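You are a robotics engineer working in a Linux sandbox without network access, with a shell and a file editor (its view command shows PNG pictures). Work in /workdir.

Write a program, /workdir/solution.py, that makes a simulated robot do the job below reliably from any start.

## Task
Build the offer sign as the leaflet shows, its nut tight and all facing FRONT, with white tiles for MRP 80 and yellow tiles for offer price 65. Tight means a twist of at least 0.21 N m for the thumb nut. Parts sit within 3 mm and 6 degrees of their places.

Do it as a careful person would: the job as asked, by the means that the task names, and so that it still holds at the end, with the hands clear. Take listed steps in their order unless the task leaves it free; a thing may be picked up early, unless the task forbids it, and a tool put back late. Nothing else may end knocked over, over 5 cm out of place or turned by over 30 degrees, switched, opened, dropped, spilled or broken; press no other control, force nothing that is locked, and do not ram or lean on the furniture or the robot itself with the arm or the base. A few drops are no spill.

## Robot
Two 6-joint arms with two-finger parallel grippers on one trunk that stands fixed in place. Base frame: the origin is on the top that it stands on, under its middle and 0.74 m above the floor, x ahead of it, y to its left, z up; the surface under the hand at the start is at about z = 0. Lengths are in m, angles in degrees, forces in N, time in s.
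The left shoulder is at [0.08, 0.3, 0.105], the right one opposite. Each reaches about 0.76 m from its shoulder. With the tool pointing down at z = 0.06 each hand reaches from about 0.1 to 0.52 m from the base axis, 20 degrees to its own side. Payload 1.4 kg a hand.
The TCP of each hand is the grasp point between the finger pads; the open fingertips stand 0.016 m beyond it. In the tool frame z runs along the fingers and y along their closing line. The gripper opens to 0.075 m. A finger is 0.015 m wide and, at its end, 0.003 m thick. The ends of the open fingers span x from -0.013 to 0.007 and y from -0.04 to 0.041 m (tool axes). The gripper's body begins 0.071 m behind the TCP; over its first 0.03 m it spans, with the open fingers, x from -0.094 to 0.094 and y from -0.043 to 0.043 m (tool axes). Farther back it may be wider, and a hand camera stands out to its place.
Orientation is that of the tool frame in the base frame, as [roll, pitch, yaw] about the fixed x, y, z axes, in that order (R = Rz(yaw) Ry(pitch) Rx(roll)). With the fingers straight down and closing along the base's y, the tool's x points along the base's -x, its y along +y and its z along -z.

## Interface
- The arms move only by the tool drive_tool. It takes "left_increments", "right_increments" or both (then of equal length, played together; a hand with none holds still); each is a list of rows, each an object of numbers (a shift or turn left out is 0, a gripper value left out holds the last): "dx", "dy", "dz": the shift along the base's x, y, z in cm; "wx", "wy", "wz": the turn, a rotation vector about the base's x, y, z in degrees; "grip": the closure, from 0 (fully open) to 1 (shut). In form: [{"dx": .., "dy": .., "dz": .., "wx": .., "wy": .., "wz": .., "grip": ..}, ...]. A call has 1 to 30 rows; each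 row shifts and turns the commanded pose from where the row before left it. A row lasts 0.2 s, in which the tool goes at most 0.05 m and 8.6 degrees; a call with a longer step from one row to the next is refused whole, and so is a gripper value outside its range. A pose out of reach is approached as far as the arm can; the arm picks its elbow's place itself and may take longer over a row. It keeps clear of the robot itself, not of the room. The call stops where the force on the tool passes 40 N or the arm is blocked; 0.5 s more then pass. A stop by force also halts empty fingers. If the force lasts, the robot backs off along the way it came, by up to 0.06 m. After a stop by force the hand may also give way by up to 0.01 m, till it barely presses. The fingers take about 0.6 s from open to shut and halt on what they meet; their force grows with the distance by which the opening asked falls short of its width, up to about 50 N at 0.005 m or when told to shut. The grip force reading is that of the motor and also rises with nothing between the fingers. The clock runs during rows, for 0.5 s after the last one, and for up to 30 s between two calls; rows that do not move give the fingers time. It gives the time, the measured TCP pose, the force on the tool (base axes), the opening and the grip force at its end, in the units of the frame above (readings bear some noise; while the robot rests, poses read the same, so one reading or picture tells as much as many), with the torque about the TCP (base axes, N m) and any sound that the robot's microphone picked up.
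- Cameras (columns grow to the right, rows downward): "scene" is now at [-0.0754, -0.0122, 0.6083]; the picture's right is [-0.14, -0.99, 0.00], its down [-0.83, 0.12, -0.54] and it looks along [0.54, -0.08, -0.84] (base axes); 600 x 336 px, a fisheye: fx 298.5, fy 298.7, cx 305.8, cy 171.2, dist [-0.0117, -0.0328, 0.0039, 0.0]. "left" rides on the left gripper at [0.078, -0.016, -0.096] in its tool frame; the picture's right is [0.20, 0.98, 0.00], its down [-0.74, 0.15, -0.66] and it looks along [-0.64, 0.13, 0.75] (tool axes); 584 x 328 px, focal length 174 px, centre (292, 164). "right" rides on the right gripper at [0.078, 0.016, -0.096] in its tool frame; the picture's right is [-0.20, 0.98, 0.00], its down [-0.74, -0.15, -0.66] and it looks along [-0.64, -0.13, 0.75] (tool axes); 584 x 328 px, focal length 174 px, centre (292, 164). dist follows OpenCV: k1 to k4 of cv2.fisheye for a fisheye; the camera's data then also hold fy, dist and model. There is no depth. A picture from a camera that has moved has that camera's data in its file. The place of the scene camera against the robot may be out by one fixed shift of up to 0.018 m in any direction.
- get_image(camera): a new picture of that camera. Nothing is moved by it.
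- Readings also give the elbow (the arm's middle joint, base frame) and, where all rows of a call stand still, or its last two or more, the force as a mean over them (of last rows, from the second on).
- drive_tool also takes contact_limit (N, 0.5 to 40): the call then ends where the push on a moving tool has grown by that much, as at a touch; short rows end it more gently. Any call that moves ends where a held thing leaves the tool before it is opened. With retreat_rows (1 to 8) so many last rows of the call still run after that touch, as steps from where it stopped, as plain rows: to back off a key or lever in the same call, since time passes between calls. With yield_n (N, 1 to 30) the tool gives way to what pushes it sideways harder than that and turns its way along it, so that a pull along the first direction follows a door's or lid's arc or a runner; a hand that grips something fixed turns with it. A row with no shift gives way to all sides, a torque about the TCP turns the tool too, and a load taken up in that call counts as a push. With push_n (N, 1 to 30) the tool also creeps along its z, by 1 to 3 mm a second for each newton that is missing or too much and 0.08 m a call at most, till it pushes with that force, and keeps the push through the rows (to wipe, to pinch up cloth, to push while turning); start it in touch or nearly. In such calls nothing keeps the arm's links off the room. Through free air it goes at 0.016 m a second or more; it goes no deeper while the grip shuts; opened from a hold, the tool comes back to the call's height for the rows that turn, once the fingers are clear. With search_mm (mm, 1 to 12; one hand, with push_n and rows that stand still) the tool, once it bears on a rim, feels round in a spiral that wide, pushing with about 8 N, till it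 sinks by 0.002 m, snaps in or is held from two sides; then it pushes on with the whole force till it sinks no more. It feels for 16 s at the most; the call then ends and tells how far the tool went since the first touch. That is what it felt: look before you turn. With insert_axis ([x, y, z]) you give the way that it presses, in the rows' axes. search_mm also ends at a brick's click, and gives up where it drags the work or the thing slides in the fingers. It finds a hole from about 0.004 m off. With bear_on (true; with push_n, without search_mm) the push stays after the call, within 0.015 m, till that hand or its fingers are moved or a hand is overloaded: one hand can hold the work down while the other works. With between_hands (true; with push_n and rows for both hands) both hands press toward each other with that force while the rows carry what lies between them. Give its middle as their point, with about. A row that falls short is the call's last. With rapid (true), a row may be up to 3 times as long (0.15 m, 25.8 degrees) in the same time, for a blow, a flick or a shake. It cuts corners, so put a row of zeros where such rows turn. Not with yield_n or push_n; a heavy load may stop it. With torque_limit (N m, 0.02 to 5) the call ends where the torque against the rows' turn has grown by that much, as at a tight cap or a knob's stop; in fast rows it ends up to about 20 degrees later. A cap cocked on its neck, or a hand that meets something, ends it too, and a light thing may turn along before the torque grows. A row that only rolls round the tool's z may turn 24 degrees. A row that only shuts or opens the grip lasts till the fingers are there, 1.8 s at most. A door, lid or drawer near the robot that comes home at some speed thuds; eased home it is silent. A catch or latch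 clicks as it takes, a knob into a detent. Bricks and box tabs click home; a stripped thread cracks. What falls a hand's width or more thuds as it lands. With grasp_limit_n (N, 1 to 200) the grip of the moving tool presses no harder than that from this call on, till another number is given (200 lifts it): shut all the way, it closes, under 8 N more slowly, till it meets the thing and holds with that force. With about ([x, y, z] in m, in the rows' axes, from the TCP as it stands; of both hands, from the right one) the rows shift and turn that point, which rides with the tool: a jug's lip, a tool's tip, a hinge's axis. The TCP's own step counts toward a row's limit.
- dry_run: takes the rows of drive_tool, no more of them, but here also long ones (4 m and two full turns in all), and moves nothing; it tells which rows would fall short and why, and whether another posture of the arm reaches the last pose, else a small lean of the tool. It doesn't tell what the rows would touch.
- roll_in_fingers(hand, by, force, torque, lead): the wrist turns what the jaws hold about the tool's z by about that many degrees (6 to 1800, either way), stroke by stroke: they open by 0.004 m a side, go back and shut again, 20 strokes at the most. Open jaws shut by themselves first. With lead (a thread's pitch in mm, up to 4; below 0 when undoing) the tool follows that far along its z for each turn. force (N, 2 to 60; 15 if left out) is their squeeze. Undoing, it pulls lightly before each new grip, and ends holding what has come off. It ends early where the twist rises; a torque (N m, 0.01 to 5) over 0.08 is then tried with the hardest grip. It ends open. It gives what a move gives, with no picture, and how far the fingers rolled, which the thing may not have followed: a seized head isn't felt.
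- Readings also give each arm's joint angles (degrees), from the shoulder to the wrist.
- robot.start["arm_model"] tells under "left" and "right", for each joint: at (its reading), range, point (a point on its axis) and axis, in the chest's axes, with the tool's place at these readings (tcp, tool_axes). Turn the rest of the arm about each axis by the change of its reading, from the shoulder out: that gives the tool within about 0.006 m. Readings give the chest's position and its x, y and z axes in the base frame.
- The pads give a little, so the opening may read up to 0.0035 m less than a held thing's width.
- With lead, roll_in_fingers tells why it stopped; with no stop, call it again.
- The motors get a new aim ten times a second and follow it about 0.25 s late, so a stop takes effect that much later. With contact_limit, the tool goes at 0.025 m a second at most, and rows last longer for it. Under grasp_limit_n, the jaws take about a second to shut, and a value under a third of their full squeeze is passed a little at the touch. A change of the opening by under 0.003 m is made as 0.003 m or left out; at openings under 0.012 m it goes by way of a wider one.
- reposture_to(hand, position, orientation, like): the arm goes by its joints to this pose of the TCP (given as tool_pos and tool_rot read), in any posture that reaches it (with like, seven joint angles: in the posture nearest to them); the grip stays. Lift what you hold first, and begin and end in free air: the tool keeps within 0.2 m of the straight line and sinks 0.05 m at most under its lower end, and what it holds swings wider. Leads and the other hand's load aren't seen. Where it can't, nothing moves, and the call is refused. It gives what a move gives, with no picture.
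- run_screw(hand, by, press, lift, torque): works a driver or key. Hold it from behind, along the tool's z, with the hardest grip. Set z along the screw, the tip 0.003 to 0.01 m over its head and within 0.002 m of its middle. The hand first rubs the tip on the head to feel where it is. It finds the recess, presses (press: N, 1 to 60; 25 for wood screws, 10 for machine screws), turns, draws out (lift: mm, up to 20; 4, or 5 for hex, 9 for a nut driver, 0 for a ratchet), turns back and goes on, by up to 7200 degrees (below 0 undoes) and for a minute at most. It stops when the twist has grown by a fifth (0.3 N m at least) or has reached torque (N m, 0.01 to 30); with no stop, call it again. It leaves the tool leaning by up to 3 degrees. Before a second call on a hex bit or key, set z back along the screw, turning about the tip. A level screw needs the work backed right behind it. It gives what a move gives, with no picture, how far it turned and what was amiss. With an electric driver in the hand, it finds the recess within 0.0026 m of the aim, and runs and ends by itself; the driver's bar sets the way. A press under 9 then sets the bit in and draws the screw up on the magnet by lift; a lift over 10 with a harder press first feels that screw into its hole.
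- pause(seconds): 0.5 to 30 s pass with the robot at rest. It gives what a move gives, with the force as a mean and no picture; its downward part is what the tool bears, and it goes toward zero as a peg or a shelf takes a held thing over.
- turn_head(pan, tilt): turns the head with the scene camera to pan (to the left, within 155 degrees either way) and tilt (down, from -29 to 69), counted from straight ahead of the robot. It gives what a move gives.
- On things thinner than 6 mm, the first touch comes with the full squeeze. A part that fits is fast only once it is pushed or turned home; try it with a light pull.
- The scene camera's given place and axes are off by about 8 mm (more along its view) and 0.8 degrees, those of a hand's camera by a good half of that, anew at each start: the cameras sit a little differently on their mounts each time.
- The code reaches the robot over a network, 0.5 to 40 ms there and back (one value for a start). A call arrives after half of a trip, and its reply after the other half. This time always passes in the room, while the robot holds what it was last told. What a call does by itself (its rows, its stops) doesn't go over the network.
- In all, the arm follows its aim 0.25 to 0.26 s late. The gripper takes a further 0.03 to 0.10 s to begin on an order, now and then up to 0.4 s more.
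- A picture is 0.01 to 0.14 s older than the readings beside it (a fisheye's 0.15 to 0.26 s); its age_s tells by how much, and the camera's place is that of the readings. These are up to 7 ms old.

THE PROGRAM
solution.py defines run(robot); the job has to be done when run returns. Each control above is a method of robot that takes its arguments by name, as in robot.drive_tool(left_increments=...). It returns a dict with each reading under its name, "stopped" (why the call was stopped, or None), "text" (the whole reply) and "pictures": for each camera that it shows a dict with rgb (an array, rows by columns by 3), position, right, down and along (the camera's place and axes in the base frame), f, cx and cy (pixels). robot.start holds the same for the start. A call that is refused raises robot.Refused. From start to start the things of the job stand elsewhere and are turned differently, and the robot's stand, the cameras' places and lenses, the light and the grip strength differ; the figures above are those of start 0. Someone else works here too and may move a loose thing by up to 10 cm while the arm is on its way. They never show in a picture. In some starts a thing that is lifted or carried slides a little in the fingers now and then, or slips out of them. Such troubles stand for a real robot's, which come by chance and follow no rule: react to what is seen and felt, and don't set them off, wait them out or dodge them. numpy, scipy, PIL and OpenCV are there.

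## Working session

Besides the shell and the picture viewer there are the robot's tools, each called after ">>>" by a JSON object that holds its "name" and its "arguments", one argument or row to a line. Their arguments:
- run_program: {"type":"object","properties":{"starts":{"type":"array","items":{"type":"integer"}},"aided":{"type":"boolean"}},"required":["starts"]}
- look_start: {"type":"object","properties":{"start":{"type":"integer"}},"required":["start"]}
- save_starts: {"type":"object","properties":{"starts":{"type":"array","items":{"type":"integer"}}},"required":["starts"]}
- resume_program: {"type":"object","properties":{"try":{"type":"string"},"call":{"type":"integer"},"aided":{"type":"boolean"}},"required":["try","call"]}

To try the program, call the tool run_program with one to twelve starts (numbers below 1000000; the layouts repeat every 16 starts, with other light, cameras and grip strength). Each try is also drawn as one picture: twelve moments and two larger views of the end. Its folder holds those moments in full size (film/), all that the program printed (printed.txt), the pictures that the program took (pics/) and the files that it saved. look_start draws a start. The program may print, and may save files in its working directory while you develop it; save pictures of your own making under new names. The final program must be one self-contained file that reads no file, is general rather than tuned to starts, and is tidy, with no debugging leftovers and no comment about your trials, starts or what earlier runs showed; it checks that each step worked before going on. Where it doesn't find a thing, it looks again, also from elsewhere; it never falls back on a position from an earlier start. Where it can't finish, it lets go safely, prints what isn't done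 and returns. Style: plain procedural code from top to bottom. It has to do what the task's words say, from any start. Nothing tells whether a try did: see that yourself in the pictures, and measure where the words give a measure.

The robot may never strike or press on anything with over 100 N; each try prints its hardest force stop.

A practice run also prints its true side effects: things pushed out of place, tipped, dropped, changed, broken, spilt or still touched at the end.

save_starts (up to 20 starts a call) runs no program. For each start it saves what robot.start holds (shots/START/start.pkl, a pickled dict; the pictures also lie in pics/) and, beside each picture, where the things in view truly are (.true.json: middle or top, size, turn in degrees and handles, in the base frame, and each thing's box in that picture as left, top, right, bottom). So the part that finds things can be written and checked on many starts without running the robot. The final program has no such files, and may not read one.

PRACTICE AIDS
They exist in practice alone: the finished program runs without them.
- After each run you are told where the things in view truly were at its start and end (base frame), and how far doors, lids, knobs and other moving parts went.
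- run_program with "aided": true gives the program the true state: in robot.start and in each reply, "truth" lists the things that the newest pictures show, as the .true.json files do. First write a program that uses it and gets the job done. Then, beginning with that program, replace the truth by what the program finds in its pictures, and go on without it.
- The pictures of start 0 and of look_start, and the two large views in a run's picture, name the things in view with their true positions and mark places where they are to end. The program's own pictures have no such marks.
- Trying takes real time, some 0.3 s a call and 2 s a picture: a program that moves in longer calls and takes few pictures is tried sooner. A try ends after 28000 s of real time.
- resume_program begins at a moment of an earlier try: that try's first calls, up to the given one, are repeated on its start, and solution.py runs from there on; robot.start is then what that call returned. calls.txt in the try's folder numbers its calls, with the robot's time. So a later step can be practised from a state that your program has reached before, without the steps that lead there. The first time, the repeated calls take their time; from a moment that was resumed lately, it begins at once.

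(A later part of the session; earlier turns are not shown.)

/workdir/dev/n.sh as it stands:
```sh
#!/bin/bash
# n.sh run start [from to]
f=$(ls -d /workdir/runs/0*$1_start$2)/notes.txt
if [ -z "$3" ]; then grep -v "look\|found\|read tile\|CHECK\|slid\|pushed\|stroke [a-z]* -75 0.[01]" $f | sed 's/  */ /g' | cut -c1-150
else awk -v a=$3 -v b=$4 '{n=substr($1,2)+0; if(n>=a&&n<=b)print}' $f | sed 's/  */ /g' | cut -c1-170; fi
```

```bash
cd /workdir && cat src/l_hold.py src/i_move.py
```

```text
from k_seek import *
# ---------------------------------------------------------------- taking hold of parts
# A hold is the tool's pose in the part's frame. The pads lie on upright faces, and the tool may lean along them.
# Holds in one row of a table differ only by a spin that leaves a round part as it is.

RIMS = {"table": 0.0, "foot": ROD_TOP, "rail": RAIL_HEIGHT, "rack": RACK_TOP, "stand": STAND_TOP}


def hold_table(kind, width, opening, spots, most_lean, turns, spins=1):
    """The holds of a kind of part, but for those in which the hand would touch the part or what it stands on."""
    solids, finger = MODELS[kind].solids, FINGER_SKIN + [0, opening / 2, 0]
    top, holds, dislikes, hovers = max(body.corners[:, 2].max() for body in solids), [], [], []
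    for x, z in spots:
        for lean in np.arange(-most_lean, most_lean + 1, 7) * DEG:
            hold = shift(x, 0, z) @ turn(1, lean) @ DOWN
            points = apply(hold, np.vstack([finger, HAND_SKINS["left"]]))
            if depth_in(solids, points).max() < -0.006 and points[:, 2].min() > 0.001:
                for yaw in np.arange(turns) / turns * 2 * np.pi:
                    holds.append(turn(2, yaw + np.arange(spins) / spins * 2 * np.pi) @ hold)
                    dislikes.append(0.5 * abs(lean) + 3 * abs(x))
                    hovers.append(max(top + 0.028 - z, 0.04) + 0.02)
    return SimpleNamespace(width=width, opening=opening, holds=np.array(holds), dislike=np.array(dislikes),
                           hover=np.array(hovers))


HOLDS = {
    "foot": hold_table("foot", 0.008, 0.04, [(0, 0.082)], 28, 24),
    "column": hold_table("column", 0.026, 0.052, [(0, 0.045), (0, 0.058)], 35, 1, 16),
    "rail": hold_table("rail", 0.028, 0.052, [(0, 0.0225)], 35, 2),
    "nut": hold_table("nut", 0.031, 0.055, [(0, 0.0195)], 21, 1, 16),
    "white": hold_table("white", 0.012, 0.034, [(0, 0.044), (0, 0.053)], 42, 2),
    "header": hold_table("header", 0.008, 0.04, [(x, z) for x in (0, -0.05) for z in (0.095, 0.108, 0.12)], 42, 2),
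}
HOLDS["yellow"] = HOLDS["white"]
END_HOLDS = {"rail": hold_table("rail", 0.028, 0.052, [(x, 0.0225) for x in (-0.1, -0.05, 0.05, 0.1)], 35, 2)}
DRAG_HOLDS = {"foot": HOLDS["foot"], "rail": hold_table("rail", 0.028, 0.052, [(-0.06, 0.0225), (0.06, 0.0225)], 35, 2)}


def station(s, parent, place):
    """A place for a part on a parent: its pose, and how far it has to go straight up from there to be free."""
    return SimpleNamespace(pose=pose_of(s, parent) @ place, draw=max(RIMS[parent] - place[2, 3], 0) + 0.004)


def station_of(s, name):
    return station(s, s.things[name].parent, s.things[name].pose)


def joint_margin(q):
    """1 is plenty of room in all joints, 0 none."""
    return np.minimum(joint_room(q) / (6 * DEG) + 0.1, 1)


def clear_margin(s, hand, name, end, kind, at, bodies):
    """The hand's clearance as it comes down open, shuts and lifts; 1 is plenty, 0 none."""
    tools, hovers = end.pose @ kind.holds[at], kind.hover[at[0]]
    heights = np.array([0 * hovers, 0.3 * hovers, 0.6 * hovers, hovers])
    q = within_reach(s, hand, raised(tools, heights))
    coming = arm_room(s, hand, q, kind.opening, bodies + [(name, end.pose, s.things[name].model.solids)])
    q = within_reach(s, hand, raised(tools, np.array([[0], [0.5], [1]]) * (end.draw + 0.012)))
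    return (np.minimum(coming.min(0) - 0.002, arm_room(s, hand, q, kind.width, bodies).min(0)) - 0.001) / 0.007


def best_carry(s, name, start, goal, least=0.0, kind=None):
    """The hand and the holds at both ends that leave most margin; None if none leaves `least`."""
    kind, ends, best = kind or HOLDS[s.things[name].kind], (start, goal), None
    bodies = obstacles(s, HANDS, [name] + riders_of(s, name))
    for hand in HANDS:
        q = np.array([[motor_angles(s, hand, raised(end.pose @ kind.holds, height)) for height in (0, end.draw)] for end in ends])
        margins, unchecked = joint_margin(q).min(1), np.ones(q[:, 0].shape[:-1], bool)
        dislike = kind.dislike[:, None] + np.nan_to_num(np.abs(q[:, 0, ..., 4:]) @ [0.15, 0.06])
        dislike += sum(np.linalg.norm((end.pose - BASE[hand])[:2, 3]) for end in ends)
        while True:
            worth = np.where(margins > least, margins - dislike, -np.inf)
            rows = np.argsort(-worth.max(-1).min(0))[:5]
            spins = np.argsort(-worth[:, rows], axis=-1)[..., :3]
            row, (first, last), top = rows[0], spins[:, 0, 0], worth[:, rows[0]].max(-1).min()
            if top <= (best.worth if best else -np.inf):
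                break
            if not unchecked[[0, 1], row, [first, last]].any():
                best = SimpleNamespace(worth=top, margin=margins[[0, 1], row, [first, last]].min(), hand=hand,
                                       kind=kind, hold=kind.holds[row, first], last_hold=kind.holds[row, last],
                                       hover=kind.hover[row])
                break
            for k, end in enumerate(ends):
                at = np.repeat(rows, spins.shape[-1]), spins[k].ravel()
                room = clear_margin(s, hand, name, end, kind, at, bodies)
                margins[k][at], unchecked[k][at] = np.minimum(margins[k][at], room), False
    return best


def look_before_grasp(s, hand, name, first):
    """Makes sure that the part is still there. One in a holder stays put, so from close by it need not show."""
    loose = parent_of(s, name) == "table"
    for _ in range(2):
        pic = look(s, hand)
        if pic.doubtful and look(s, "scene").moved:
            raise Setback("something has been moved")
        fit = pic.fits[name]
        if fit is None or fits_well(fit) or not loose and (fit.share > 0.25 or not first):
            return
    if loose and not riders_of(s, name):
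        forget(s, name)
    raise Setback(f"the {name} doesn't show where it was")


def approach(s, name, hand, hold, hover, opening):
    """Brings the open fingers round a part."""
    def tool(height):
        return raised(pose_of(s, name) @ hold, height)

    park(s, OTHER[hand])
    set_opening(s, hand, opening)
    travel(s, hand, within_reach(s, hand, tool(hover)))
    for k, height in enumerate((0.014, 0.002)):
        look_before_grasp(s, hand, name, k == 0)
        line_to(s, hand, tool(height), pace=0.6, rest=2)
    if settle(s, hand, tool(0), np.eye(4), spread_of(1.2, 0.9, 1, 1.5, 2, 1.5)) > 3:
        raise Setback(f"the fingers don't get round the {name}")


def grasp(s, name, hand, force=200):
    kind = HOLDS[s.things[name].kind]
    set_opening(s, hand, 0, grasp_limit_n=force)
    if abs(s.arms[hand].width + 0.001 - kind.width) > 0.003:
        note("missed", hand, s)
        set_opening(s, hand, kind.opening)
        loosen(s, name, spread_of(4, 4, 1, 2, 2, 5))
        raise Setback(f"the fingers didn't close on the {name}")


def allow_for_slide(s, name, distance, angle):
    """A held part may have slid along the pads by so many millimetres and degrees."""
    loosen(s, name, spread_of(distance, 0.1, distance, 0.04, angle, 0.04), inverse(s.things[name].pose))


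def pick(s, name, carry):
    """Takes a part and lifts it free. The pads centre it between them and lay its faces along them."""
    hand, start = carry.hand, station_of(s, name)
    s.origin = s.things[name].parent, s.things[name].pose
    note("PICK", name, hand, carry.margin, carry.hold @ DOWN)
    approach(s, name, hand, carry.hold, carry.hover, carry.kind.opening)
    grasp(s, name, hand)
    offset = to_twist(inverse(pose_of(s, hand)) @ pose_of(s, name) @ carry.hold) * [1, 0, 1, 0, 1, 0]
    enter(s, name, hand, from_twist(offset) @ inverse(carry.last_hold), np.zeros(6), s.things[name].kind)
    loosen(s, name, spread_of(1.5, 0.3, 1.5, 0.4, 1.5, 0.4), carry.last_hold)
    line_to(s, hand, raised(pose_of(s, hand), start.draw + 0.02), pace=0.4, rest=2)
    note("lifted", hand, s)


def move_part(s, name, pose, **options):
    """Takes a held part along a straight line to the pose."""
    thing = s.things[name]
    line_to(s, thing.parent, pose @ inverse(thing.pose), thing.pose[:3, 3], **options)


def carry_to(s, name, pose):
    thing = s.things[name]
    travel(s, thing.parent, within_reach(s, thing.parent, pose @ inverse(thing.pose), thing.pose[:3, 3]), pace=0.7)


def let_go(s, name, parent, place, spread):
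    """Opens the hand, enters the part at its place and draws the hand up from it."""
    thing = s.things[name]
    hand, top = thing.parent, max(body.corners[:, 2].max() for body in thing.model.solids)
    relax(s, hand)
    set_opening(s, hand, HOLDS[thing.kind].opening)
    enter(s, name, parent, place, spread, thing.kind)
    tool = pose_of(s, hand)
    line_to(s, hand, raised(tool, max(pose_of(s, name)[2, 3] + top + 0.035 - tool[2, 3], 0.04)), pace=0.6, rest=2)


def set_down(s, name, spot):
    """Stands a held part on the table."""
    hand = parent_of(s, name)
    carry_to(s, name, raised(spot, 0.025))
    allow_for_slide(s, name, 2, 3)
    look(s, hand)
    move_part(s, name, raised(spot, -0.003), pace=0.25, rest=3)
    let_go(s, name, "table", on_table(pose_of(s, name)), spread_of(3, 3, 0.1, 0.05, 0.05, 2 * (name not in ROUND)))
    look(s, hand)
    note("set down", name, s)


def free_spots(s, name, keep_clear=()):
    """Poses on the table, in random order, where the head has seen room all round the part."""
    x, y, yaw = s.random.uniform([0.1, -0.42, -np.pi], [0.52, 0.42, np.pi], (1500, 3)).T
    poses = shift(x, y, 0) @ turn(2, yaw)
    points = apply(poses, PART_SKINS[s.things[name].kind][::2])
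    room = clearance(s, obstacles(s, HANDS, [name]) + list(keep_clear), points, floor=1).min(-1)
    cells = ((points[..., :2] - GRID[0, 0]) / (2 * CELL)).T
    room = np.minimum(room, 2 * CELL * ndimage.map_coordinates(ndimage.distance_transform_edt(s.seen), cells).min(0) + 0.02)
    return poses[room > min(0.035, 0.7 * room.max())]


def needs_detour(s, name, goal):
    """Whether a part would get to its goal much more easily from another spot on the table."""
    direct = best_carry(s, name, station_of(s, name), goal)
    least = direct.margin + 0.35 if direct else 0
    return least < 0.85 and best_carry(s, name, goal, goal, least) is not None


def set_aside(s, name, later, goal, keep_clear=()):
    """Moves a part to a free spot from which it can be carried to its goal, as things will stand `later`."""
    start, spots, best = station_of(s, name), free_spots(s, name, keep_clear), None
    kind = None if best_carry(s, name, start, start, 0.3) else END_HOLDS.get(name)
    way = sum(np.linalg.norm((spots - end.pose)[:, :2, 3], axis=1) for end in (start, goal))
    for spot in spots[np.argsort(way)][:80]:
        between, least = station(s, "table", spot), best[0] if best else 0.1
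        second = best_carry(later, name, between, goal, least)
        first = second and best_carry(s, name, start, between, least, kind)
        if first:
            best = min(first.margin, second.margin), first, spot
            if best[0] > 0.8:
                break
    if best is None:
        raise Setback(f"there is no spot to set the {name} aside")
    pick(s, name, best[1])
    set_down(s, name, best[2])
from h_find import *
# ---------------------------------------------------------------- driving the arms
# The joints stick till the command leads them by STICTION, so each command is given that lead.

ROW_SHIFT, ROW_TURN = 0.04, 7.5 * DEG


def take_reading(s, reading):
    s.reading = reading
    for hand, arm in s.arms.items():
        q = backward(hand, read_pose(reading, hand))
        if np.abs(q - arm.q).max() > 0.08 * DEG:
            allow_for_move(s, hand, np.abs(q - arm.q).max())
            arm.slack = np.clip(arm.slack + (q - arm.q) / (0.2 * DEG), -1, 1)
        arm.q, arm.width = q, reading[hand + "_width"]


def rows_through(hand, aims, pace=1.0):
    """Rows for drive_tool that lead through the joint angles, each within a row's limits."""
    rows = []
    for a, b in zip(aims, aims[1:]):
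        poses = forward(hand, np.linspace(a, b, 9))
        far = np.linalg.norm(np.diff(poses[:, :3, 3], axis=0), axis=1).max() / ROW_SHIFT
        turned = Rotation.from_matrix(poses[1:, :3, :3] @ inverse(poses[:-1, :3, :3])).magnitude().max() / ROW_TURN
        poses = forward(hand, np.linspace(a, b, int(8 * max(far, turned, np.abs(b - a).max() / 8 / ROW_TURN) / pace) + 2))
        shifts = 100 * np.diff(poses[:, :3, 3], axis=0)
        turns = Rotation.from_matrix(poses[1:, :3, :3] @ inverse(poses[:-1, :3, :3])).as_rotvec(degrees=True)
        rows += [dict(zip(("dx", "dy", "dz", "wx", "wy", "wz"), row)) for row in np.c_[shifts, turns].tolist()]
    return rows


def drive(s, hand, aims, pace=1.0, rest=1, retries=2, **options):
    """Commands the joint angles one after the other. Where the wrist meets its end, it goes on from there."""
    arm, load = s.arms[hand], held_by(s, hand)
    aims = np.array([arm.aim] + [np.clip(aim, JOINT_LOW - 0.5 * DEG, JOINT_HIGH + 0.5 * DEG) for aim in aims])
    rows = rows_through(hand, aims, pace) + [{} for _ in range(rest)]
    for first in range(0, len(rows), 30):
        take_reading(s, s.robot.drive_tool(**{hand + "_increments": rows[first:first + 30]}, **options))
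        trouble = s.reading["stopped"] or ("out of reach" in s.reading["text"] and "out of reach")
        if s.reading["stopped"]:
            for each in s.arms.values():
                each.aim = each.q.copy()
        elif trouble:
            arm.aim = arm.q + arm.sticks.mean(0)
        if load and arm.width < 0.003:
            forget(s, load)
            raise Setback(f"the {load} slipped out")
        if "joint 4 at its end" in s.reading["text"] and arm.q[3] > 0 and retries and not s.reading["stopped"]:
            arm.aim[3] = JOINT_HIGH[3] + 1.5 * DEG
            gaps = np.linalg.norm(aims - arm.q, axis=1)
            leg = np.argmin(gaps[:-1] + gaps[1:] - np.linalg.norm(np.diff(aims, axis=0), axis=1))
            return drive(s, hand, aims[leg + 1:], pace, rest, retries - 1, **options)
        if trouble:
            raise Setback(f"the {hand} arm stopped: {trouble}")
    arm.aim = aims[-1]


def set_opening(s, hand, opening, **options):
    take_reading(s, s.robot.drive_tool(**{hand + "_increments": [{"grip": float(1 - opening / OPEN)}]}, **options))


def relax(s, hand):
    """Takes the command back to where the arm is, so that it no longer presses on anything."""
    arm = s.arms[hand]
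    drive(s, hand, [arm.q + arm.sticks.mean(0)], pace=0.3)


def with_lead(arm, path):
    """Commands that bring the sticking joints along the path."""
    if np.isnan(path).any():
        raise Setback("a pose is out of reach")
    aims, at, lead = [], arm.q, arm.aim - arm.q
    for q in path:
        moves = np.abs(q - at) > 0.1 * DEG
        lead = np.where(moves, np.where(q > at, arm.sticks[1], arm.sticks[0]), lead)
        at = np.where(moves, q, at)
        aims.append(at + lead)
    return aims


def adjust_sticks(arm, change):
    """Corrects the leads that the joints need either way, as far as their friction can account for."""
    low, high = arm.sticks + change
    arm.sticks = (low + high) / 2 + np.outer((-1, 1), np.clip((high - low) / 2, 0.5 * STICTION, 1.4 * STICTION))


JOINT_SETS = np.array(list(np.ndindex(*[2] * 6)), bool)[1:]


def settle(s, hand, goal, point, tolerance, tries=10):
    """Brings a frame that rides on the tool to the goal, within a tolerance for each of its six freedoms.

    No joint can be set finer than about a tenth of a degree, so each try moves as few of them as it can.
    """
    arm, extra = s.arms[hand], np.zeros(6)
    for attempt in range(tries + 1):
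        error = to_twist(inverse(pose_of(s, hand) @ point) @ goal) / tolerance
        if np.abs(error).max() < 1 or attempt == tries:
            return np.abs(error).max()
        slope = adjoint(inverse(point)) @ joint_twists(hand, arm.q) / tolerance[:, None]
        options = []
        for joints in JOINT_SETS:
            part, step = slope[:, joints], np.zeros(6)
            step[joints] = np.linalg.solve(part.T @ part + np.eye(joints.sum()) / (4 * DEG) ** 2, part.T @ error)
            step = np.clip(arm.q + step, JOINT_LOW, JOINT_HIGH + 0.3 * DEG) - arm.q
            scatter = (slope ** 2) @ (joints * (0.12 * DEG) ** 2)
            options.append((((error - slope @ step) ** 2 + scatter).sum() + 0.02 * joints.sum(), step))
        step = min(options, key=lambda option: option[0])[1]
        before, way = arm.q, (step > 0).astype(int)
        lead = np.where(step != 0, arm.sticks[way, range(6)] + extra * (extra * step > 0), arm.sticks.mean(0))
        drive(s, hand, [arm.q + step + lead], rest=2)
        moved = (arm.q - before) * np.sign(step) > 0.13 * DEG
        surprise = moved * np.clip(arm.aim - arm.q - arm.sticks[way, range(6)], -0.6 * DEG, 0.6 * DEG)
        adjust_sticks(arm, surprise * np.where(np.arange(2)[:, None] == way, 0.55, 0.15))
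        extra = np.where(moved, 0, extra * (extra * step > 0) + 0.12 * DEG * np.sign(step))


def follow(s, hand, path, **options):
    drive(s, hand, with_lead(s.arms[hand], path), **options)


def follow_freely(s, hand, path, **options):
    """A move through free air; where the joints come to rest also tells how far they sag, and where their command lies."""
    arm = s.arms[hand]
    last = path[-1] - ([arm.q] + list(path))[-2]
    follow(s, hand, path, rest=2, **options)
    surprise = (np.abs(last) > DEG) * (arm.aim - arm.q - arm.sticks[1 * (last > 0), range(6)])
    adjust_sticks(arm, 0.5 * np.clip(surprise, -DEG, DEG))
    arm.aim = arm.aim - surprise + np.clip(surprise, -1.2 * DEG, 1.2 * DEG)
```

```bash
cd /workdir && dev/n.sh 29 39 | head -150
```

```text
#26 84s rail front 1 0 0
#27 96s site 494 [269.7 174.6 0. 0. 0. 9. ] 2.44 6.1 ['nut']
#27 99s site 968 [152.1 52.8 0. 0. 0. -47.1] 2.92 4.8 ['nut']
#27 104s PICK nut left 1 [ 0. 0. 19.5 0. 0. -45. ]
#37 114s lifted left F=[ 0.1 -0.5 -3.8] T=[0.0, -0.08, -0.09] w=30.4
#44 123s set down nut err [-7.5 0.6 -0. 0. ]
#47 131s PUSH right [ 59. 69.1 21.1 0. -12. 0. ] [-16.4 -45. 0. -0. 0. -40. ]
#74 151s foot foot err [-8.4 0.3 0. 0.2] [ 1.4 -8.5 -0. 0. -0. -4.1]
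#76 165s PUSH left [ 44.4 74.1 20. 0. 0. -45. ] [-16.4 -45. -0. 0. 0. -40. ]
#94 184s foot foot err [-8. -0.1 -0. 0.4] [-15.1 43.4 -0. 0. 0. 38.3]
#96 192s PUSH left [ 47.5 69.2 20. 0. 0. -15. ] [-16.4 -45. 0. 0. -0. -40. ]
#113 206s foot foot err [-8.2 -0.1 -0. 0.2] [-16.5 45. 0. -0. 0. 39.7]
#115 217s PUSH left [ 44.4 74.1 20. 0. 0. -45. ] [-16.4 -45. 0. 0. -0. -40. ]
#134 237s foot foot err [-7.9 0.4 -0.1 0.1] [-15.3 43.5 -0. 0. 0. 38.9]
#136 251s PUSH right [60.2 69.1 20. 0. 0. 0. ] [-16.4 -45. -0. 0. -0. -40. ]
#162 271s foot foot err [-7.9 0.4 -0.1 0.8] [ 1.3 -1.1 0. -0. -0. -0.3]
#164 278s PUSH right [-49.5 -67.6 21.1 -18.8 0. 179. ] [ 16.4 45. -0. 0. 0. -40. ]
#187 298s foot foot err [-8.5 0.2 -0.1 0.1] [-1.4 4. 0. -0. 0. 0.3]
#189 306s site 0 [249.5 33.2 -0.1 0. 0. -36.9] 0.123 2.55 []
#189 311s PICK rail left 1 [ 0. 0. 22.5 11. -0. 179.7]
#209 329s lifted left F=[-7. 4.7 -4.4] T=[-0.05, -0.1, -0.04] w=27.9
#216 343s set down rail err [-9.7 0.9 0. 0.3]
#218 349s PICK column left 1 [ 0. 0. 45. 24.7 10.2 -133.2]
#236 361s lifted left F=[-6.2 11.1 -3. ] T=[-0.02, -0.13, -0.01] w=24.9
#254 383s lined column [ 1.4 3.1 0.8 -1.5 0.4 1.9] err [-9.6 0. 0.8 0. ]
#266 392s lined column [ 0.9 1.7 0.9 -1.5 0.3 1.9] err [-9.9 -0.8 0.9 0. ]
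#278 400s lined column [ 0.2 0.8 -0.4 -2.1 0.8 1.9] err [-10. -1.1 0.5 0. ]
#290 409s lined column [ 0.4 0.1 -0.3 -2.1 1.3 0.4] err [-10.2 -0.8 0.7 0. ]
#301 416s dip left [ 0.4 0.6 -4.4 -1.8 2.3 -0.1] F=[-1.8 2.6 -0.3] T=[0.0, -0.04, 0.06] w=24.8
#303 418s lower left -13.5 [ -0.5 0.3 -15.9 -0.4 0.5 -0. ] F=[ 2.2 -6. 3.1] T=[0.09, 0.16, -0.09] w=24.8
#304 419s lower left -24.9 [ 0.3 1.4 -16.6 -0.2 -1.3 -0.3] F=[ 0.2 -4.6 6.8] T=[0.1, 0.2, -0.07] w=24.8
#304 419s NOT IN column [-16.62]
#311 425s lined column [-0.7 -0. -0.2 -0.5 0.4 -0.1] err [-9.1 -0.4 0.2 0. ]
#315 428s lined column [-0.4 -0.1 -0.2 -0.4 0.7 -0.7] err [-8.9 -0.5 0.2 0. ]
#316 429s dip left [-0.1 -0.3 -5.6 0.1 1.6 -0.6] F=[-1.6 3. -1.2] T=[-0.05, 0.01, -0.05] w=24.8
#318 432s lower left -47 [ -0.8 -0.1 -49.8 -0.6 0.4 0.1] F=[ 2.4 -6.5 1.4] T=[0.07, 0.11, -0.07] w=24.8
#319 433s lower left -74.8 [ -0.6 -0.3 -74.7 -0.6 0.1 -0. ] F=[0.6 0. 2.2] T=[0.06, 0.12, -0.09] w=24.8
#320 434s lower left -99.7 [ -0.6 -0.4 -99.3 -0.6 -0.1 -0.1] F=[0.6 0.2 2.5] T=[0.07, 0.12, -0.06] w=24.8
#321 435s lower left -123 [ 0.5 1.1 -119.8 -0.1 -0.5 -0.1] F=[-0.3 -0.7 4.7] T=[0.11, 0.23, -0.06] w=24.8
#326 439s placed column [ 0.2 0.2 -0.2 -0.1 0.2 -0. ] err [-9.1 0.4 -0.2 0. ]
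#330 447s PICK rail left 1 [ 0. 0. 22.5 0. -7. 0. ]
#340 455s lifted left F=[ 1.2 0.2 -5.2] T=[-0.09, 0.01, -0.01] w=27.9
#359 479s lined rail [ 0.7 0.3 0.1 0.3 -1.3 -1.1] err [-7.9 0.1 0.1 -0.1]
#371 489s lined rail [-0.8 -0.1 -0. 0.4 -1.1 -0.5] err [-8.4 0.7 -0. 0.4]
#374 492s lined rail [-0.3 -0.3 0.1 0.4 -1.2 -0.5] err [-8. 0.2 0.1 0.4]
#375 493s dip left [ 0.5 -0.7 -4.8 0.6 -0.3 -0.7] F=[-2.2 3.9 -1.9] T=[0.0, 0.05, 0.1] w=27.8
#377 495s lower left -13.7 [ 0.8 -0.5 -14.1 0.5 -0.2 -0.5] F=[ 4. -5.9 2.7] T=[0.11, -0.02, 0.01] w=27.8
#378 497s lower left -23.1 [ 0.7 -0.4 -16.3 -0.1 -1. -0.3] F=[ 3.7 -5.8 6.1] T=[0.17, -0.01, 0.01] w=27.8
#378 497s NOT IN rail [-16.34]
#392 509s lined rail [ 0.5 -0.5 -0.2 0.1 -0. -0.6] err [-8.6 0.4 0.5 0.3]
#404 519s lined rail [ 0.6 -0.5 -0.3 0.2 -0.1 -0.2] err [-8.5 0.4 0.4 0.7]
#416 528s lined rail [ 0.6 -0.1 -0.4 0.4 -0.1 -0.3] err [-8.3 0.7 0.2 0.6]
#428 539s lined rail [ 0.6 0.1 -0.3 0.5 -0.1 -1.2] err [-8.2 0.8 0.3 0.7]
#434 544s dip left [ 0.6 -0.6 -6. 0.8 0.9 -0.6] F=[-2.7 4.5 -2.5] T=[-0.05, -0.01, 0.03] w=27.8
#436 546s lower left -47.3 [ 0.4 -0.1 -49.6 0.4 0. -0.3] F=[ 4.6 -6.6 1.2] T=[0.07, -0.05, -0.04] w=27.8
#441 550s placed rail [ 0.2 -0.1 -0.1 0.2 -0. -0.4] err [-8.6 1. -0.1 0.5]
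#444 554s PICK nut left 1 [ 0. 0. 19.5 -4.1 -6.2 -67.4]
#455 561s lifted left F=[ 0.6 0.1 -4.2] T=[-0.07, -0.01, -0.06] w=30.2
#473 576s lined nut [-0.1 -0.2 -1. 0.1 1.5 0.5] err [-8.1 0.3 -0. -0. ]
#489 587s lined nut [-0.5 0.2 1.1 0.2 1.7 0.7] err [-9.3 1. 0.1 -0. ]
#505 598s lined nut [ 0. 0.3 -1.1 0.1 1.1 0.9] err [-8.6 0.7 -0.1 -0. ]
#506 600s dip left [-0.5 0.3 -6.9 0.4 2.4 0.9] F=[-2.7 2. 0.2] T=[0.05, -0.01, 0.03] w=30.2
#508 602s lower left -12 [ 0.1 0.5 -8.3 -0.2 -0.2 0.4] F=[ 4.1 -6.8 6.6] T=[0.29, 0.06, 0.1] w=30.1
#513 606s placed nut [-0.1 0. 0.7 -0.2 -0. -0. ] err [-8.6 0.5 0.7 -0. ]
#530 614s SETBACK the fingers don't get round the nut
#601 702s missed left F=[-1.4 0.2 -3.1] T=[0.03, 0.0, 0.06] w=0.0
#602 703s SETBACK the fingers didn't close on the nut
#619 710s SETBACK the fingers don't get round the nut
#727 865s SETBACK the left arm stopped: stopped in row 11 (left hand): the held thing left the tool; the commanded pose is now the measured one
#746 887s SETBACK the fingers don't get round the nut
#763 906s SETBACK the left arm stopped: stopped in row 11 (left hand): the held thing left the tool; the commanded pose is now the measured one
#788 926s SETBACK the left arm stopped: stopped in row 7 (left hand): the held thing left the tool; the commanded pose is now the measured one
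#809 943s stroke left 25 0.41 F=[-4.9 5.1 -0.2] T=[0.17, 0.04, 0.41] w=30.4 8.48 5.04
#818 951s stroke left 20 0.59 F=[-4. 4.7 -5.3] T=[0.12, 0.13, 0.59] w=30.1 7.04 4.48
#825 959s rail turn -111 0.8888889
#827 962s nut nut [ 0.2 0.5 120. -0.4 0.5 0.1] [ -0.3 0.3 86.1 0. -0.1 -111.2] err [-8.5 0.6 0. 0. ]
#827 962s SETBACK the rail has turned with the nut
```

```bash
cd /workdir && dev/n.sh 29 39 513 830 | grep -v look; cat src/b_arm.py
```

```text
#513 606s placed nut [-0.1 0. 0.7 -0.2 -0. -0. ] err [-8.6 0.5 0.7 -0. ]
#530 614s SETBACK the fingers don't get round the nut
#552 630s stroke left -75 0.13 F=[ 2.4 -5.8 2.7] T=[-0.19, -0.22, 0.13] w=31.1 4.95 0.126
#562 642s stroke left -75 0.11 F=[ 3.4 -6.2 4.1] T=[-0.09, -0.16, 0.11] w=30.5 13 11.7
#571 655s stroke left -75 0.09 F=[ 4. -6.8 1.1] T=[-0.16, -0.27, 0.09] w=30.6 5.65 12.2
#579 669s stroke left -75 0.17 F=[ 3.8 -6. 2.1] T=[-0.2, -0.31, 0.17] w=30.6 6.17 10.6
#586 682s stroke left -75 0.1 F=[ 4.2 -5.8 1.8] T=[-0.24, -0.29, 0.1] w=30.5 5.67 11.4
#593 695s stroke left -75 0.11 F=[ 3.9 -6.3 2.2] T=[-0.17, -0.34, 0.11] w=30.5 5.29 11.9
#601 702s missed left F=[-1.4 0.2 -3.1] T=[0.03, 0.0, 0.06] w=0.0
#602 703s SETBACK the fingers didn't close on the nut
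#619 710s SETBACK the fingers don't get round the nut
#642 728s stroke left -75 0.15 F=[ 1.8 -5.8 4. ] T=[-0.15, -0.3, 0.15] w=31.1 1.87 -2.88
#655 745s stroke left -75 0.08 F=[ 4. -7.4 -0.1] T=[-0.18, -0.27, 0.08] w=30.5 9.52 13.6
#666 759s stroke left -75 0.13 F=[ 2.9 -6.5 2.1] T=[-0.01, -0.14, 0.13] w=30.5 7.79 4.44
#675 775s stroke left -75 0.09 F=[ 3.6 -6.6 2.2] T=[-0.1, -0.23, 0.09] w=30.5 7.02 4.6
#684 793s stroke left -75 0.13 F=[ 3.1 -5.5 2.1] T=[-0.23, -0.37, 0.13] w=30.5 8.28 5.06
#693 810s stroke left -75 0.11 F=[ 3.1 -5.7 0.7] T=[-0.26, -0.39, 0.11] w=30.6 5.87 5.36
#705 829s stroke left -75 0.16 F=[ 2.1 -3.8 1.7] T=[-0.25, -0.4, 0.16] w=30.9 2.51 -2.98
#717 850s stroke left -75 0.09 F=[ 3.5 -7. -3.1] T=[-0.21, -0.25, 0.09] w=30.4 10.9 15.2
#727 865s SETBACK the left arm stopped: stopped in row 11 (left hand): the held thing left the tool; the commanded pose is now the measured one
#746 887s SETBACK the fingers don't get round the nut
#763 906s SETBACK the left arm stopped: stopped in row 11 (left hand): the held thing left the tool; the commanded pose is now the measured one
#788 926s SETBACK the left arm stopped: stopped in row 7 (left hand): the held thing left the tool; the commanded pose is now the measured one
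#809 943s stroke left 25 0.41 F=[-4.9 5.1 -0.2] T=[0.17, 0.04, 0.41] w=30.4 8.48 5.04
#818 951s stroke left 20 0.59 F=[-4. 4.7 -5.3] T=[0.12, 0.13, 0.59] w=30.1 7.04 4.48
#825 959s rail turn -111 0.8888889
#827 962s nut nut [ 0.2 0.5 120. -0.4 0.5 0.1] [ -0.3 0.3 86.1 0. -0.1 -111.2] err [-8.5 0.6 0. 0. ]
#827 962s SETBACK the rail has turned with the nut
from a_math import *
# ---------------------------------------------------------------- arms
# Joints of both arms: azimuth, shoulder, elbow, wrist pitch, wrist lean, roll.

HANDS = ("left", "right")
SIDE = {"left": 1, "right": -1}
OTHER = {"left": "right", "right": "left"}
BASE = {hand: shift(0.06, 0.3 * SIDE[hand], 0.105) for hand in HANDS}
SHOULDER, UPPER_ARM, FOREARM, WRIST = 0.02, 0.264, (0.245, 0.06), 0.074
DOWN = np.diag([-1.0, 1.0, -1.0, 1.0])
TOOL = DOWN @ shift(0.044, 0, 0.1663)
JOINT_LOW = np.array([-120, -50, 12, -80, -70, -117]) * DEG
JOINT_HIGH = np.array([120, 100, 150, 87.3, 70, 117]) * DEG
STICTION = np.array([0.33, 0.8, 0.72, 0.8, 0.52, 0.48]) * DEG

# An arm's errors: base twist, joint offsets, flex under its weight, backlash, play left by the last move.
ARM_SPREAD = np.r_[np.array([10, 4, 2]) * MM, np.array([0.3, 0.4, 0.3, 0.6, 0.6, 0.6, 3, 3, 3]) * DEG,
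                   np.array([0, 0.8, 1, 3, 4, 2]) * DEG, [0.08 * DEG] * 6, [0.1 * DEG] * 6]
ARM_MEAN = np.r_[np.zeros(3), np.array([0, -0.7, 0, 0, 0, 0, 0, 0, 0]) * DEG,
                 np.array([0, 0.8, 1, 3.8, 5, 1]) * DEG, np.array([0.14, 0.05, 0.03, 0.05, 0.08, 0.05]) * DEG, np.zeros(6)]
OFFSET, FLEX, LASH, PLAY = (slice(k, k + 6) for k in (6, 12, 18, 24))


def links(hand, q):
    """Poses of upper arm, forearm, wrist, hand and tool for one row or many rows of joint angles."""
    q = np.moveaxis(q, -1, 0)
    upper = BASE[hand] @ turn(2, q[0]) @ shift(SHOULDER, 0, 0) @ turn(1, q[1])
    fore = upper @ shift(0, 0, UPPER_ARM) @ turn(1, q[2] - np.pi / 2)
    wrist = fore @ shift(FOREARM[0], 0, FOREARM[1]) @ turn(1, q[3] - np.pi / 2)
    stem = wrist @ shift(0, 0, -WRIST) @ turn(0, -q[4])
    return upper, fore, wrist, stem, stem @ turn(2, -q[5]) @ TOOL


def forward(hand, q):
    return links(hand, q)[-1]


def backward(hand, pose):
    """Joint angles for one or many tool poses; NaN where the arm is too short."""
    stem = inverse(BASE[hand]) @ pose @ inverse(TOOL)
    x, y, z = np.moveaxis(stem[..., :3, 3], -1, 0)
    azimuth = np.arctan2(y, x)
    axes = turn(2, -azimuth) @ stem
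    pitch = np.arctan2(axes[..., 0, 2], axes[..., 2, 2])
    out, up = np.hypot(x, y) - SHOULDER + WRIST * np.sin(pitch), z + WRIST * np.cos(pitch)
    length = np.hypot(*FOREARM)
    cosine = (out ** 2 + up ** 2 - UPPER_ARM ** 2 - length ** 2) / (2 * UPPER_ARM * length)
    bend = np.arccos(np.where(np.abs(cosine) < 1, cosine, np.nan))
    shoulder = np.arctan2(out, up) - np.arctan2(length * np.sin(bend), UPPER_ARM + length * np.cos(bend))
    elbow = bend + np.arctan2(FOREARM[1], FOREARM[0])
    return np.stack([azimuth, shoulder, elbow, pitch + np.pi - shoulder - elbow,
                     np.arcsin(np.clip(axes[..., 1, 2], -1, 1)), np.arctan2(-axes[..., 1, 0], axes[..., 1, 1])], -1)


def joint_room(q):
    """Least distance of any joint from its end, negative beyond it."""
    return np.nan_to_num(np.minimum(q - JOINT_LOW, JOINT_HIGH - q).min(-1), nan=-1.0)


def weight_levers(hand, q):
    """Lever arms with which the arm's weight loads each joint."""
    upper, fore, wrist, stem, tool = links(hand, q)
    middle = apply(tool, [-0.03, 0, -0.12])
    levers = [np.zeros(middle.shape[:-1])]
    for link, axis, sign in ((upper, 1, 1), (fore, 1, 1), (wrist, 1, 1), (stem, 0, -1), (stem, 2, -1)):
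        levers.append(sign * np.cross(link[..., :3, axis], middle - link[..., :3, 3])[..., 2] * -1)
    forearm = 0.125 * np.cos(q[..., 1] + q[..., 2] - 104 * DEG)
    levers[1] = levers[1] + forearm + 0.16 * np.sin(q[..., 1])
    levers[2] = levers[2] + forearm
    return np.stack(levers, -1)


def base_error(hand, errors):
    return BASE[hand] @ from_twist(errors[:6]) @ inverse(BASE[hand])


def joint_errors(hand, arm, q):
    errors = arm.errors
    return errors[OFFSET] + errors[FLEX] * weight_levers(hand, q) - errors[LASH] * arm.slack + errors[PLAY]


def true_pose(s, hand, q):
    """Where the tool truly is when the motors read q."""
    arm = s.arms[hand]
    return base_error(hand, arm.errors) @ forward(hand, q + joint_errors(hand, arm, q))


def motor_angles(s, hand, pose):
    """What the motors read when the tool truly is at the pose."""
    arm = s.arms[hand]
    q = backward(hand, inverse(base_error(hand, arm.errors)) @ pose)
    return q - joint_errors(hand, arm, q)


def joint_twists(hand, q):
    """Twist of the tool, in its own frame, for a turn of each joint."""
    upper, fore, wrist, stem, tool = links(hand, q)
    to_tool = inverse(tool)
    joints = ((BASE[hand], 5, 1), (upper, 4, 1), (fore, 4, 1), (wrist, 4, 1), (stem, 3, -1), (stem, 5, -1))
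    return np.stack([sign * adjoint(to_tool @ link)[:, axis] for link, axis, sign in joints], 1)
```

```bash
cd /workdir && cat dev/lg.py; cd dev; python lg.py 29/39 514 545 260
```

```text
from util import *
L=load(sys.argv[1]); a,b=int(sys.argv[2]),int(sys.argv[3])
for it in L:
    if a<=it['n']<=b and it['name']!='get_image':
        r=it['reply']; A=it['args']; h=A.get('hand') or ('left' if 'left_increments' in A else 'right')
        rows=A.get(h+'_increments',[]); tot=np.array([[x.get(k,0) for k in('dx','dy','dz','wx','wy','wz')] for x in rows]).sum(0)*[10,10,10,1,1,1] if rows else ''
        ex=[l for l in r['text'].split('\n') if not l.startswith(('left_','right_','time_s','chest','head pan')) and 'joints allow' not in l]
        print(it['n'],h[0],len(rows),tot,'p',np.array(r[h+'_tool_pos'])*1e3,'q',backward(h,read_pose(r,h))/DEG,'F',np.array(r.get(h+'_mean force',r[h+'_wrist_force'])).round(1),r['stopped'] or '',' '.join(ex)[:int(sys.argv[4]) if len(sys.argv)>4 else 150])
514 r 14 [ 132.01 -334.38  156.21  -54.12  -32.88  -29.07] p [ 340.9 -458.6  300.9] q [-29.67  -9.94  80.52  64.92  -0.2    0.81] F [-3.3  3.  -6.8]  stops so far: 3
515 l 1 [0 0 0 0 0 0] p [251.4  24.  187.1] q [-54.27  16.49  70.41  82.86   2.95   3.58] F [-4.4  5.8 -5. ]  stops so far: 3
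516 l 13 [ 2.56  7.89  7.91 -0.13  7.74 80.3 ] p [255.2  24.2 189.6] q [-48.14  13.88  73.88  86.26  -0.89 -69.66] F [ 4.1 -5.5  3.4]  stops so far: 3
518 l 5 [  5.87  -5.78 -36.16   1.43   3.26  -0.91] p [259.5  26.4 164.1] q [-47.11  14.54  79.03  82.33  -0.38 -69.34] F [-1.3 -0.5  2.8]  stops so far: 3
520 l 4 [ -0.82  -0.29 -13.01  -0.19   0.23  -0.18] p [259.1  24.9 150.8] q [-47.12  14.53  82.17  79.47   0.06 -69.28] F [-0.3 -0.9  3.1]  stops so far: 3
521 l 3 [-4.47  4.55  6.69 -0.53 -0.06  0.25] p [257.3  27.2 149. ] q [-46.98  14.38  82.81  79.6    0.26 -69.26] F [ 2.2 -4.4  3.1]  stops so far: 3
522 l 3 [-0.92 -2.22  3.2   0.05 -0.87 -0.52] p [255.9  26.5 148.7] q [-47.25  14.41  82.83  79.63   0.22 -69.23] F [ 3.  -3.2  1.3]  stops so far: 3
523 l 3 [-1.26 -0.71  0.54  0.07 -0.01 -0.35] p [255.4  26.2 148.8] q [-47.35  14.4   82.82  79.65   0.22 -69.23] F [ 1.9 -1.4 -0.9]  stops so far: 3
524 l 3 [-0.68 -0.34  0.62 -0.05  0.04 -0.2 ] p [254.5  25.6 149.1] q [-47.55  14.5   82.63  79.85   0.19 -69.23] F [ 2.2 -1.3 -1. ]  stops so far: 3
525 l 3 [ 5.44 -2.45 -0.05 -1.4  -0.29  0.01] p [257.1  25.4 148.9] q [-47.2   14.42  82.78  79.17   0.35 -68.48] F [ 3.2 -3.8  1. ]  stops so far: 3
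526 l 3 [-2.75  1.36  0.89  1.22 -0.03  1.56] p [255.8  24.4 149.1] q [-47.48  14.4   82.76  79.31   0.27 -69.26] F [ 3.1 -2.8  0.5]  stops so far: 3
527 l 3 [-1.92  0.23  0.63  0.21  0.05 -0.7 ] p [255.5  24.5 149.2] q [-47.53  14.45  82.67  79.44   0.24 -69.21] F [ 3.  -2.2 -0.2]  stops so far: 3
528 l 3 [-0.72  0.05  0.56  0.05  0.16 -0.1 ] p [254.3  25.5 149.3] q [-47.59  14.49  82.59  79.89   0.18 -69.27] F [ 2.2 -1.2 -1.3]  stops so far: 3
529 l 3 [ 5.15 -1.79  0.23 -1.53 -0.11 -0.43] p [255.6  26.5 149.4] q [-47.27  14.31  82.81  79.67   0.26 -69.16] F [ 0.2 -0.7 -1.8]  stops so far: 3
530 l 3 [ 1.41  0.35  0.89 -0.37 -0.13  0.13] p [255.9  26.7 149.6] q [-47.17  14.38  82.69  79.75   0.37 -68.96] F [-0.8 -0.6 -2.5]  stops so far: 3
531 r 1 [0 0 0 0 0 0] p [ 340.  -460.3  302.3] q [-29.78  -9.94  80.26  64.98   0.14   0.44] F [-1.8  1.7 -3.8]  stops so far: 3
532 l 1 [0 0 0 0 0 0] p [256.   26.7 149.8] q [-47.14  14.31  82.74  79.68   0.4  -68.93] F [-0.9 -0.4 -2.7]  stops so far: 3
533 l 4 [ 0.25  2.6  38.08 -0.67 -1.33  0.02] p [257.9  25.  188.7] q [-47.08  14.41  73.62  86.35   0.46 -68.83] F [-0.9  0.3 -3.7]  stops so far: 3
535 l 5 [ -0.65  -3.56 -36.07   1.88   3.31  -0.07] p [257.3  23.7 168.8] q [-47.05  14.59  78.11  82.86   0.99 -68.66] F [-0.8 -0.2  2.8]  stops so far: 3
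537 l 4 [ -0.69   0.06 -12.82  -0.06   0.12  -0.03] p [256.4  24.  151.6] q [-46.92  14.54  82.2   79.63   1.43 -68.56] F [ 0.1 -1.6  2.5]  stops so far: 3
538 l 3 [-4.28  0.83 13.42 -1.75 -2.17 -0.7 ] p [254.4  23.9 156.9] q [-47.27  13.35  82.45  79.42   1.23 -68.6 ] F [ 4.5 -5.   2.6]  stops so far: 3
539 l 3 [  0.15  -3.23 -11.73   1.53   1.35   1.5 ] p [254.2  22.8 155.7] q [-47.38  13.39  82.7   79.15   1.27 -69.31] F [ 1.9 -0.4  2.5]  stops so far: 3
540 l 3 [-0.77  0.52 -0.68 -0.06 -0.11 -1.4 ] p [253.7  22.4 155.5] q [-47.48  13.41  82.72  79.12   1.27 -69.22] F [0.8 0.4 2.2]  stops so far: 3
541 l 3 [ 2.57  1.51 -1.39  0.91 -0.9   0.74] p [254.8  23.7 154.2] q [-47.59  13.46  82.81  79.1    0.47 -69.26] F [1.3 0.3 3.2]  stops so far: 3
542 l 3 [-1.77 -1.24 -0.34 -0.26  0.47 -0.07] p [254.5  23.5 154.1] q [-47.61  13.49  82.81  79.1    0.57 -69.19] F [0.8 0.4 2.3]  stops so far: 3
543 l 3 [-0.35 -0.33 -0.59  0.    0.2  -0.09] p [253.9  22.5 153. ] q [-47.78  13.48  83.08  78.75   0.61 -69.16] F [0.9 0.2 3.2]  stops so far: 3
544 l 3 [ 1.29  2.35  8.19 -1.63 -0.85 -0.28] p [255.7  23.4 153.2] q [-47.41  13.41  83.13  78.58   0.7  -68.9 ] F [ 2.4 -3.7  2.8]  stops so far: 3
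545 l 3 [-4.41  1.67  0.03  1.04  0.56  1.06] p [254.1  22.6 152.9] q [-47.74  13.47  83.11  78.72   0.6  -69.22] F [ 4.1 -3.7  3. ]  stops so far: 3
```

```bash
cd /workdir && cat dev/util.py; cat src/f_filter.py | sed -n 1,170p
```

```text
import sys,pickle,time,glob,re,os
from mont import mont
_src=[re.sub(r'^from (?:[a-z]_\w+) import \*\n','',open(f).read(),flags=re.M) for f in sorted(glob.glob('/workdir/src/[a-z]_*.py'))+['/workdir/dev/hook.py']]
for _f,_t in zip(sorted(glob.glob('/workdir/src/[a-z]_*.py'))+['/workdir/dev/hook.py'],_src): exec(compile(('\n' if 'a_math' not in _f and 'hook' not in _f else '')+_t,_f,'exec'))
def overlay(pic,fits,scale=2):
    im=cv2.resize(pic.rgb.astype(np.uint8),None,fx=scale,fy=scale,interpolation=cv2.INTER_CUBIC)
    for n,f in fits.items():
        if f is None: continue
        ok=fits_well(f)
        for p,g in zip(f.edges.pixel,f.found):
            p=(p+0.5)*scale-0.5
            cv2.circle(im,(int(p[0]*16),int(p[1]*16)),max(16,scale*5),((0,255,255) if g else (0,0,255)) if ok else ((255,160,0) if g else (255,0,255)),-1,cv2.LINE_AA,4)
    return im
def folder(run):
    run=str(run); a,_,b=run.partition('/')
    return sorted(glob.glob(f'/workdir/runs/{int(a):03d}_start{b or "*"}'))[0]
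def load(run):
    f=open(folder(run)+'/log.pkl','rb'); L=[]
    while True:
        try: L.append(pickle.load(f))
        except (EOFError,pickle.UnpicklingError): return L
def picture(item):
    (c,p),=item['reply']['pictures'].items(); return c,{**p,'rgb':cv2.imdecode(p['rgb'],1)}
def state(item): return thaw(item['state'])
def ck(run,label): return thaw(pickle.load(open(folder(run)+f'/ck_{label}.pkl','rb'))[0])
from e_pic import *
# ---------------------------------------------------------------- the estimate
# Each thing has a pose on a parent (the table, a hand or another thing) and six states: a twist in its own frame.

PARTS = ["foot", "rail", "rack", "stand", "header", "nut", "column"] + TILES
CAMERAS = ["scene camera", "left camera", "right camera"]
STATES = 2 * len(ARM_SPREAD) + 6 * len(PARTS + CAMERAS)


def spread_of(x, y, z, roll, pitch, yaw):
    """Standard deviations of a twist, from millimetres and degrees."""
    return np.array([x * MM, y * MM, z * MM, roll * DEG, pitch * DEG, yaw * DEG])


def read_pose(reading, hand):
    pose = shift(*reading[hand + "_tool_pos"])
    pose[:3, :3] = Rotation.from_euler("xyz", reading[hand + "_tool_rot"], degrees=True).as_matrix()
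    return pose


def given_eye(picture):
    pose = shift(*picture["position"])
    pose[:3, :3] = Rotation.from_matrix(np.c_[picture["right"], picture["down"], picture["along"]]).as_matrix()
    return pose


def new_state(robot):
    s = SimpleNamespace(robot=robot, reading=robot.start, arms={}, things={}, cov=np.zeros((STATES, STATES)),
                        random=np.random.default_rng(0), table={}, heights=0, clutter=None, seen=False,
                        last_seen={}, site=None, origin=None, rail_checked=False, nut_snug=False)
    for k, hand in enumerate(HANDS):
        pose, at = read_pose(robot.start, hand), slice(k * len(ARM_SPREAD), (k + 1) * len(ARM_SPREAD))
        q = backward(hand, pose)
        s.arms[hand] = SimpleNamespace(at=at, errors=ARM_MEAN.copy(), q=q, aim=q, slack=np.zeros(6),
                                       sticks=np.array([-STICTION, STICTION]),
                                       width=robot.start[hand + "_width"])
        s.cov[at, at] = np.diag(ARM_SPREAD ** 2)
        mount = inverse(pose) @ given_eye(robot.start["pictures"][hand])
        enter(s, hand + " camera", hand, mount, spread_of(5, 5, 5, 0.45, 0.45, 0.45))
    return s


def enter(s, name, parent, pose, spread, kind=None):
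    """Puts a thing into the estimate and forgets what was known of it."""
    first = 2 * len(ARM_SPREAD) + 6 * (PARTS + CAMERAS).index(name)
    at = slice(first, first + 6)
    s.things[name] = SimpleNamespace(at=at, parent=parent, pose=pose, model=MODELS.get(kind or name), kind=kind or name)
    s.cov[at], s.cov[:, at] = 0, 0
    s.cov[at, at] = np.diag(spread ** 2)


def loosen(s, name, spread, frame=np.eye(4)):
    """Allows for a small unseen move of a thing, in a frame that is given in its own."""
    root = adjoint(frame) * spread
    s.cov[s.things[name].at, s.things[name].at] += root @ root.T


def turn_round(s, name):
    """Takes the other side of a part for its front."""
    thing, signs = s.things[name], np.array([-1, -1, 1, -1, -1, 1])
    thing.pose = thing.pose @ turn(2, np.pi)
    s.cov[thing.at] *= signs[:, None]
    s.cov[:, thing.at] *= signs


def forget(s, name):
    s.last_seen[name] = pose_of(s, name)
    del s.things[name]


def parent_of(s, name):
    return s.things[name].parent if name in s.things else None


def held_by(s, hand):
    return next((name for name in PARTS if parent_of(s, name) == hand), None)


def riders_of(s, parent):
    """The parts that move with a hand or a part."""
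    direct = [name for name in PARTS if parent_of(s, name) == parent]
    return direct + [name for rider in direct for name in riders_of(s, rider)]


def pose_of(s, name):
    if name in HANDS:
        return true_pose(s, name, s.arms[name].q)
    return np.eye(4) if name == "table" else pose_of(s, s.things[name].parent) @ s.things[name].pose


def slope_of(s, name):
    """Twist of a hand or thing, in its own frame, for a change of each state."""
    slope = np.zeros((6, STATES))
    if name in HANDS:
        arm = s.arms[name]
        q = arm.q + joint_errors(name, arm, arm.q)
        twists = joint_twists(name, q)
        slope[:, arm.at] = np.hstack([adjoint(inverse(forward(name, q)) @ BASE[name]), twists,
                                      twists * weight_levers(name, arm.q), -twists * arm.slack, twists])
    elif name != "table":
        thing = s.things[name]
        slope = adjoint(inverse(thing.pose)) @ slope_of(s, thing.parent)
        slope[:, thing.at] += np.eye(6)
    return slope


def relative(s, name, seen_from):
    """Pose of one thing in another's frame, and its slope."""
    pose = inverse(pose_of(s, seen_from)) @ pose_of(s, name)
    return pose, slope_of(s, name) - adjoint(inverse(pose)) @ slope_of(s, seen_from)


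def hand_over(s, name, parent):
    """Lets a thing ride on another parent from now on, where it is."""
    thing = s.things[name]
    pose, slope = relative(s, name, parent)
    change = np.eye(STATES)
    change[thing.at] = slope
    s.cov = change @ s.cov @ change.T
    thing.pose, thing.parent = pose, parent


def nudge(s, change):
    for arm in s.arms.values():
        arm.errors = arm.errors + change[arm.at]
    for thing in s.things.values():
        thing.pose = thing.pose @ from_twist(change[thing.at])


def observe(s, name, seen_from, pose, weight, offset=np.eye(4)):
    """Takes in that a frame on the thing has this pose in another's frame, with the given information matrix."""
    values, vectors = np.linalg.eigh((weight + weight.T) / 2)
    root, total = (vectors * np.sqrt(np.maximum(values, 0))).T, np.zeros(STATES)
    for _ in range(2):
        now, slope = relative(s, name, seen_from)
        slope = root @ adjoint(inverse(offset)) @ slope
        gain = s.cov @ slope.T @ np.linalg.inv(slope @ s.cov @ slope.T + np.eye(6))
        change = gain @ (root @ to_twist(inverse(now @ offset) @ pose) + slope @ total) - total
        nudge(s, change)
        total += change
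    s.cov -= gain @ slope @ s.cov
    s.cov = (s.cov + s.cov.T) / 2


def allow_for_move(s, hand, size):
    """After a move the joints' play is another one, and their offsets are known a little less well."""
    arm = s.arms[hand]
    play, offsets = (np.arange(STATES)[arm.at][which] for which in (PLAY, OFFSET))
    arm.errors[PLAY] = 0
    s.cov[play], s.cov[:, play] = 0, 0
    s.cov[play, play] = (0.07 * DEG) ** 2
    s.cov[offsets, offsets] += (0.1 * DEG) ** 2 * size


def finger_offset(s, hand, side):
    return shift(0, side * s.arms[hand].width / 2, 0)


def hand_bodies(s, hand):
    """Name, pose and solids of each piece of an arm."""
    arm, tool = s.arms[hand], pose_of(s, hand)
    poses = base_error(hand, arm.errors) @ np.array(links(hand, arm.q + joint_errors(hand, arm, arm.q)))
    bodies = [(hand + " link", pose, solids) for pose, solids in zip(poses, LINK_SOLIDS)]
    bodies += [(f"{hand} finger {side}", tool @ finger_offset(s, hand, side), FINGERS[side].solids) for side in FINGERS]
    return bodies + [(hand + " body", tool, [BODY]), (hand + " camera", tool, CAMERA_SOLIDS[hand])]


def all_bodies(s):
    parts = [(name, pose_of(s, name), s.things[name].model.solids) for name in PARTS if name in s.things]
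    return parts + hand_bodies(s, "left") + hand_bodies(s, "right") + MOUNTINGS
```

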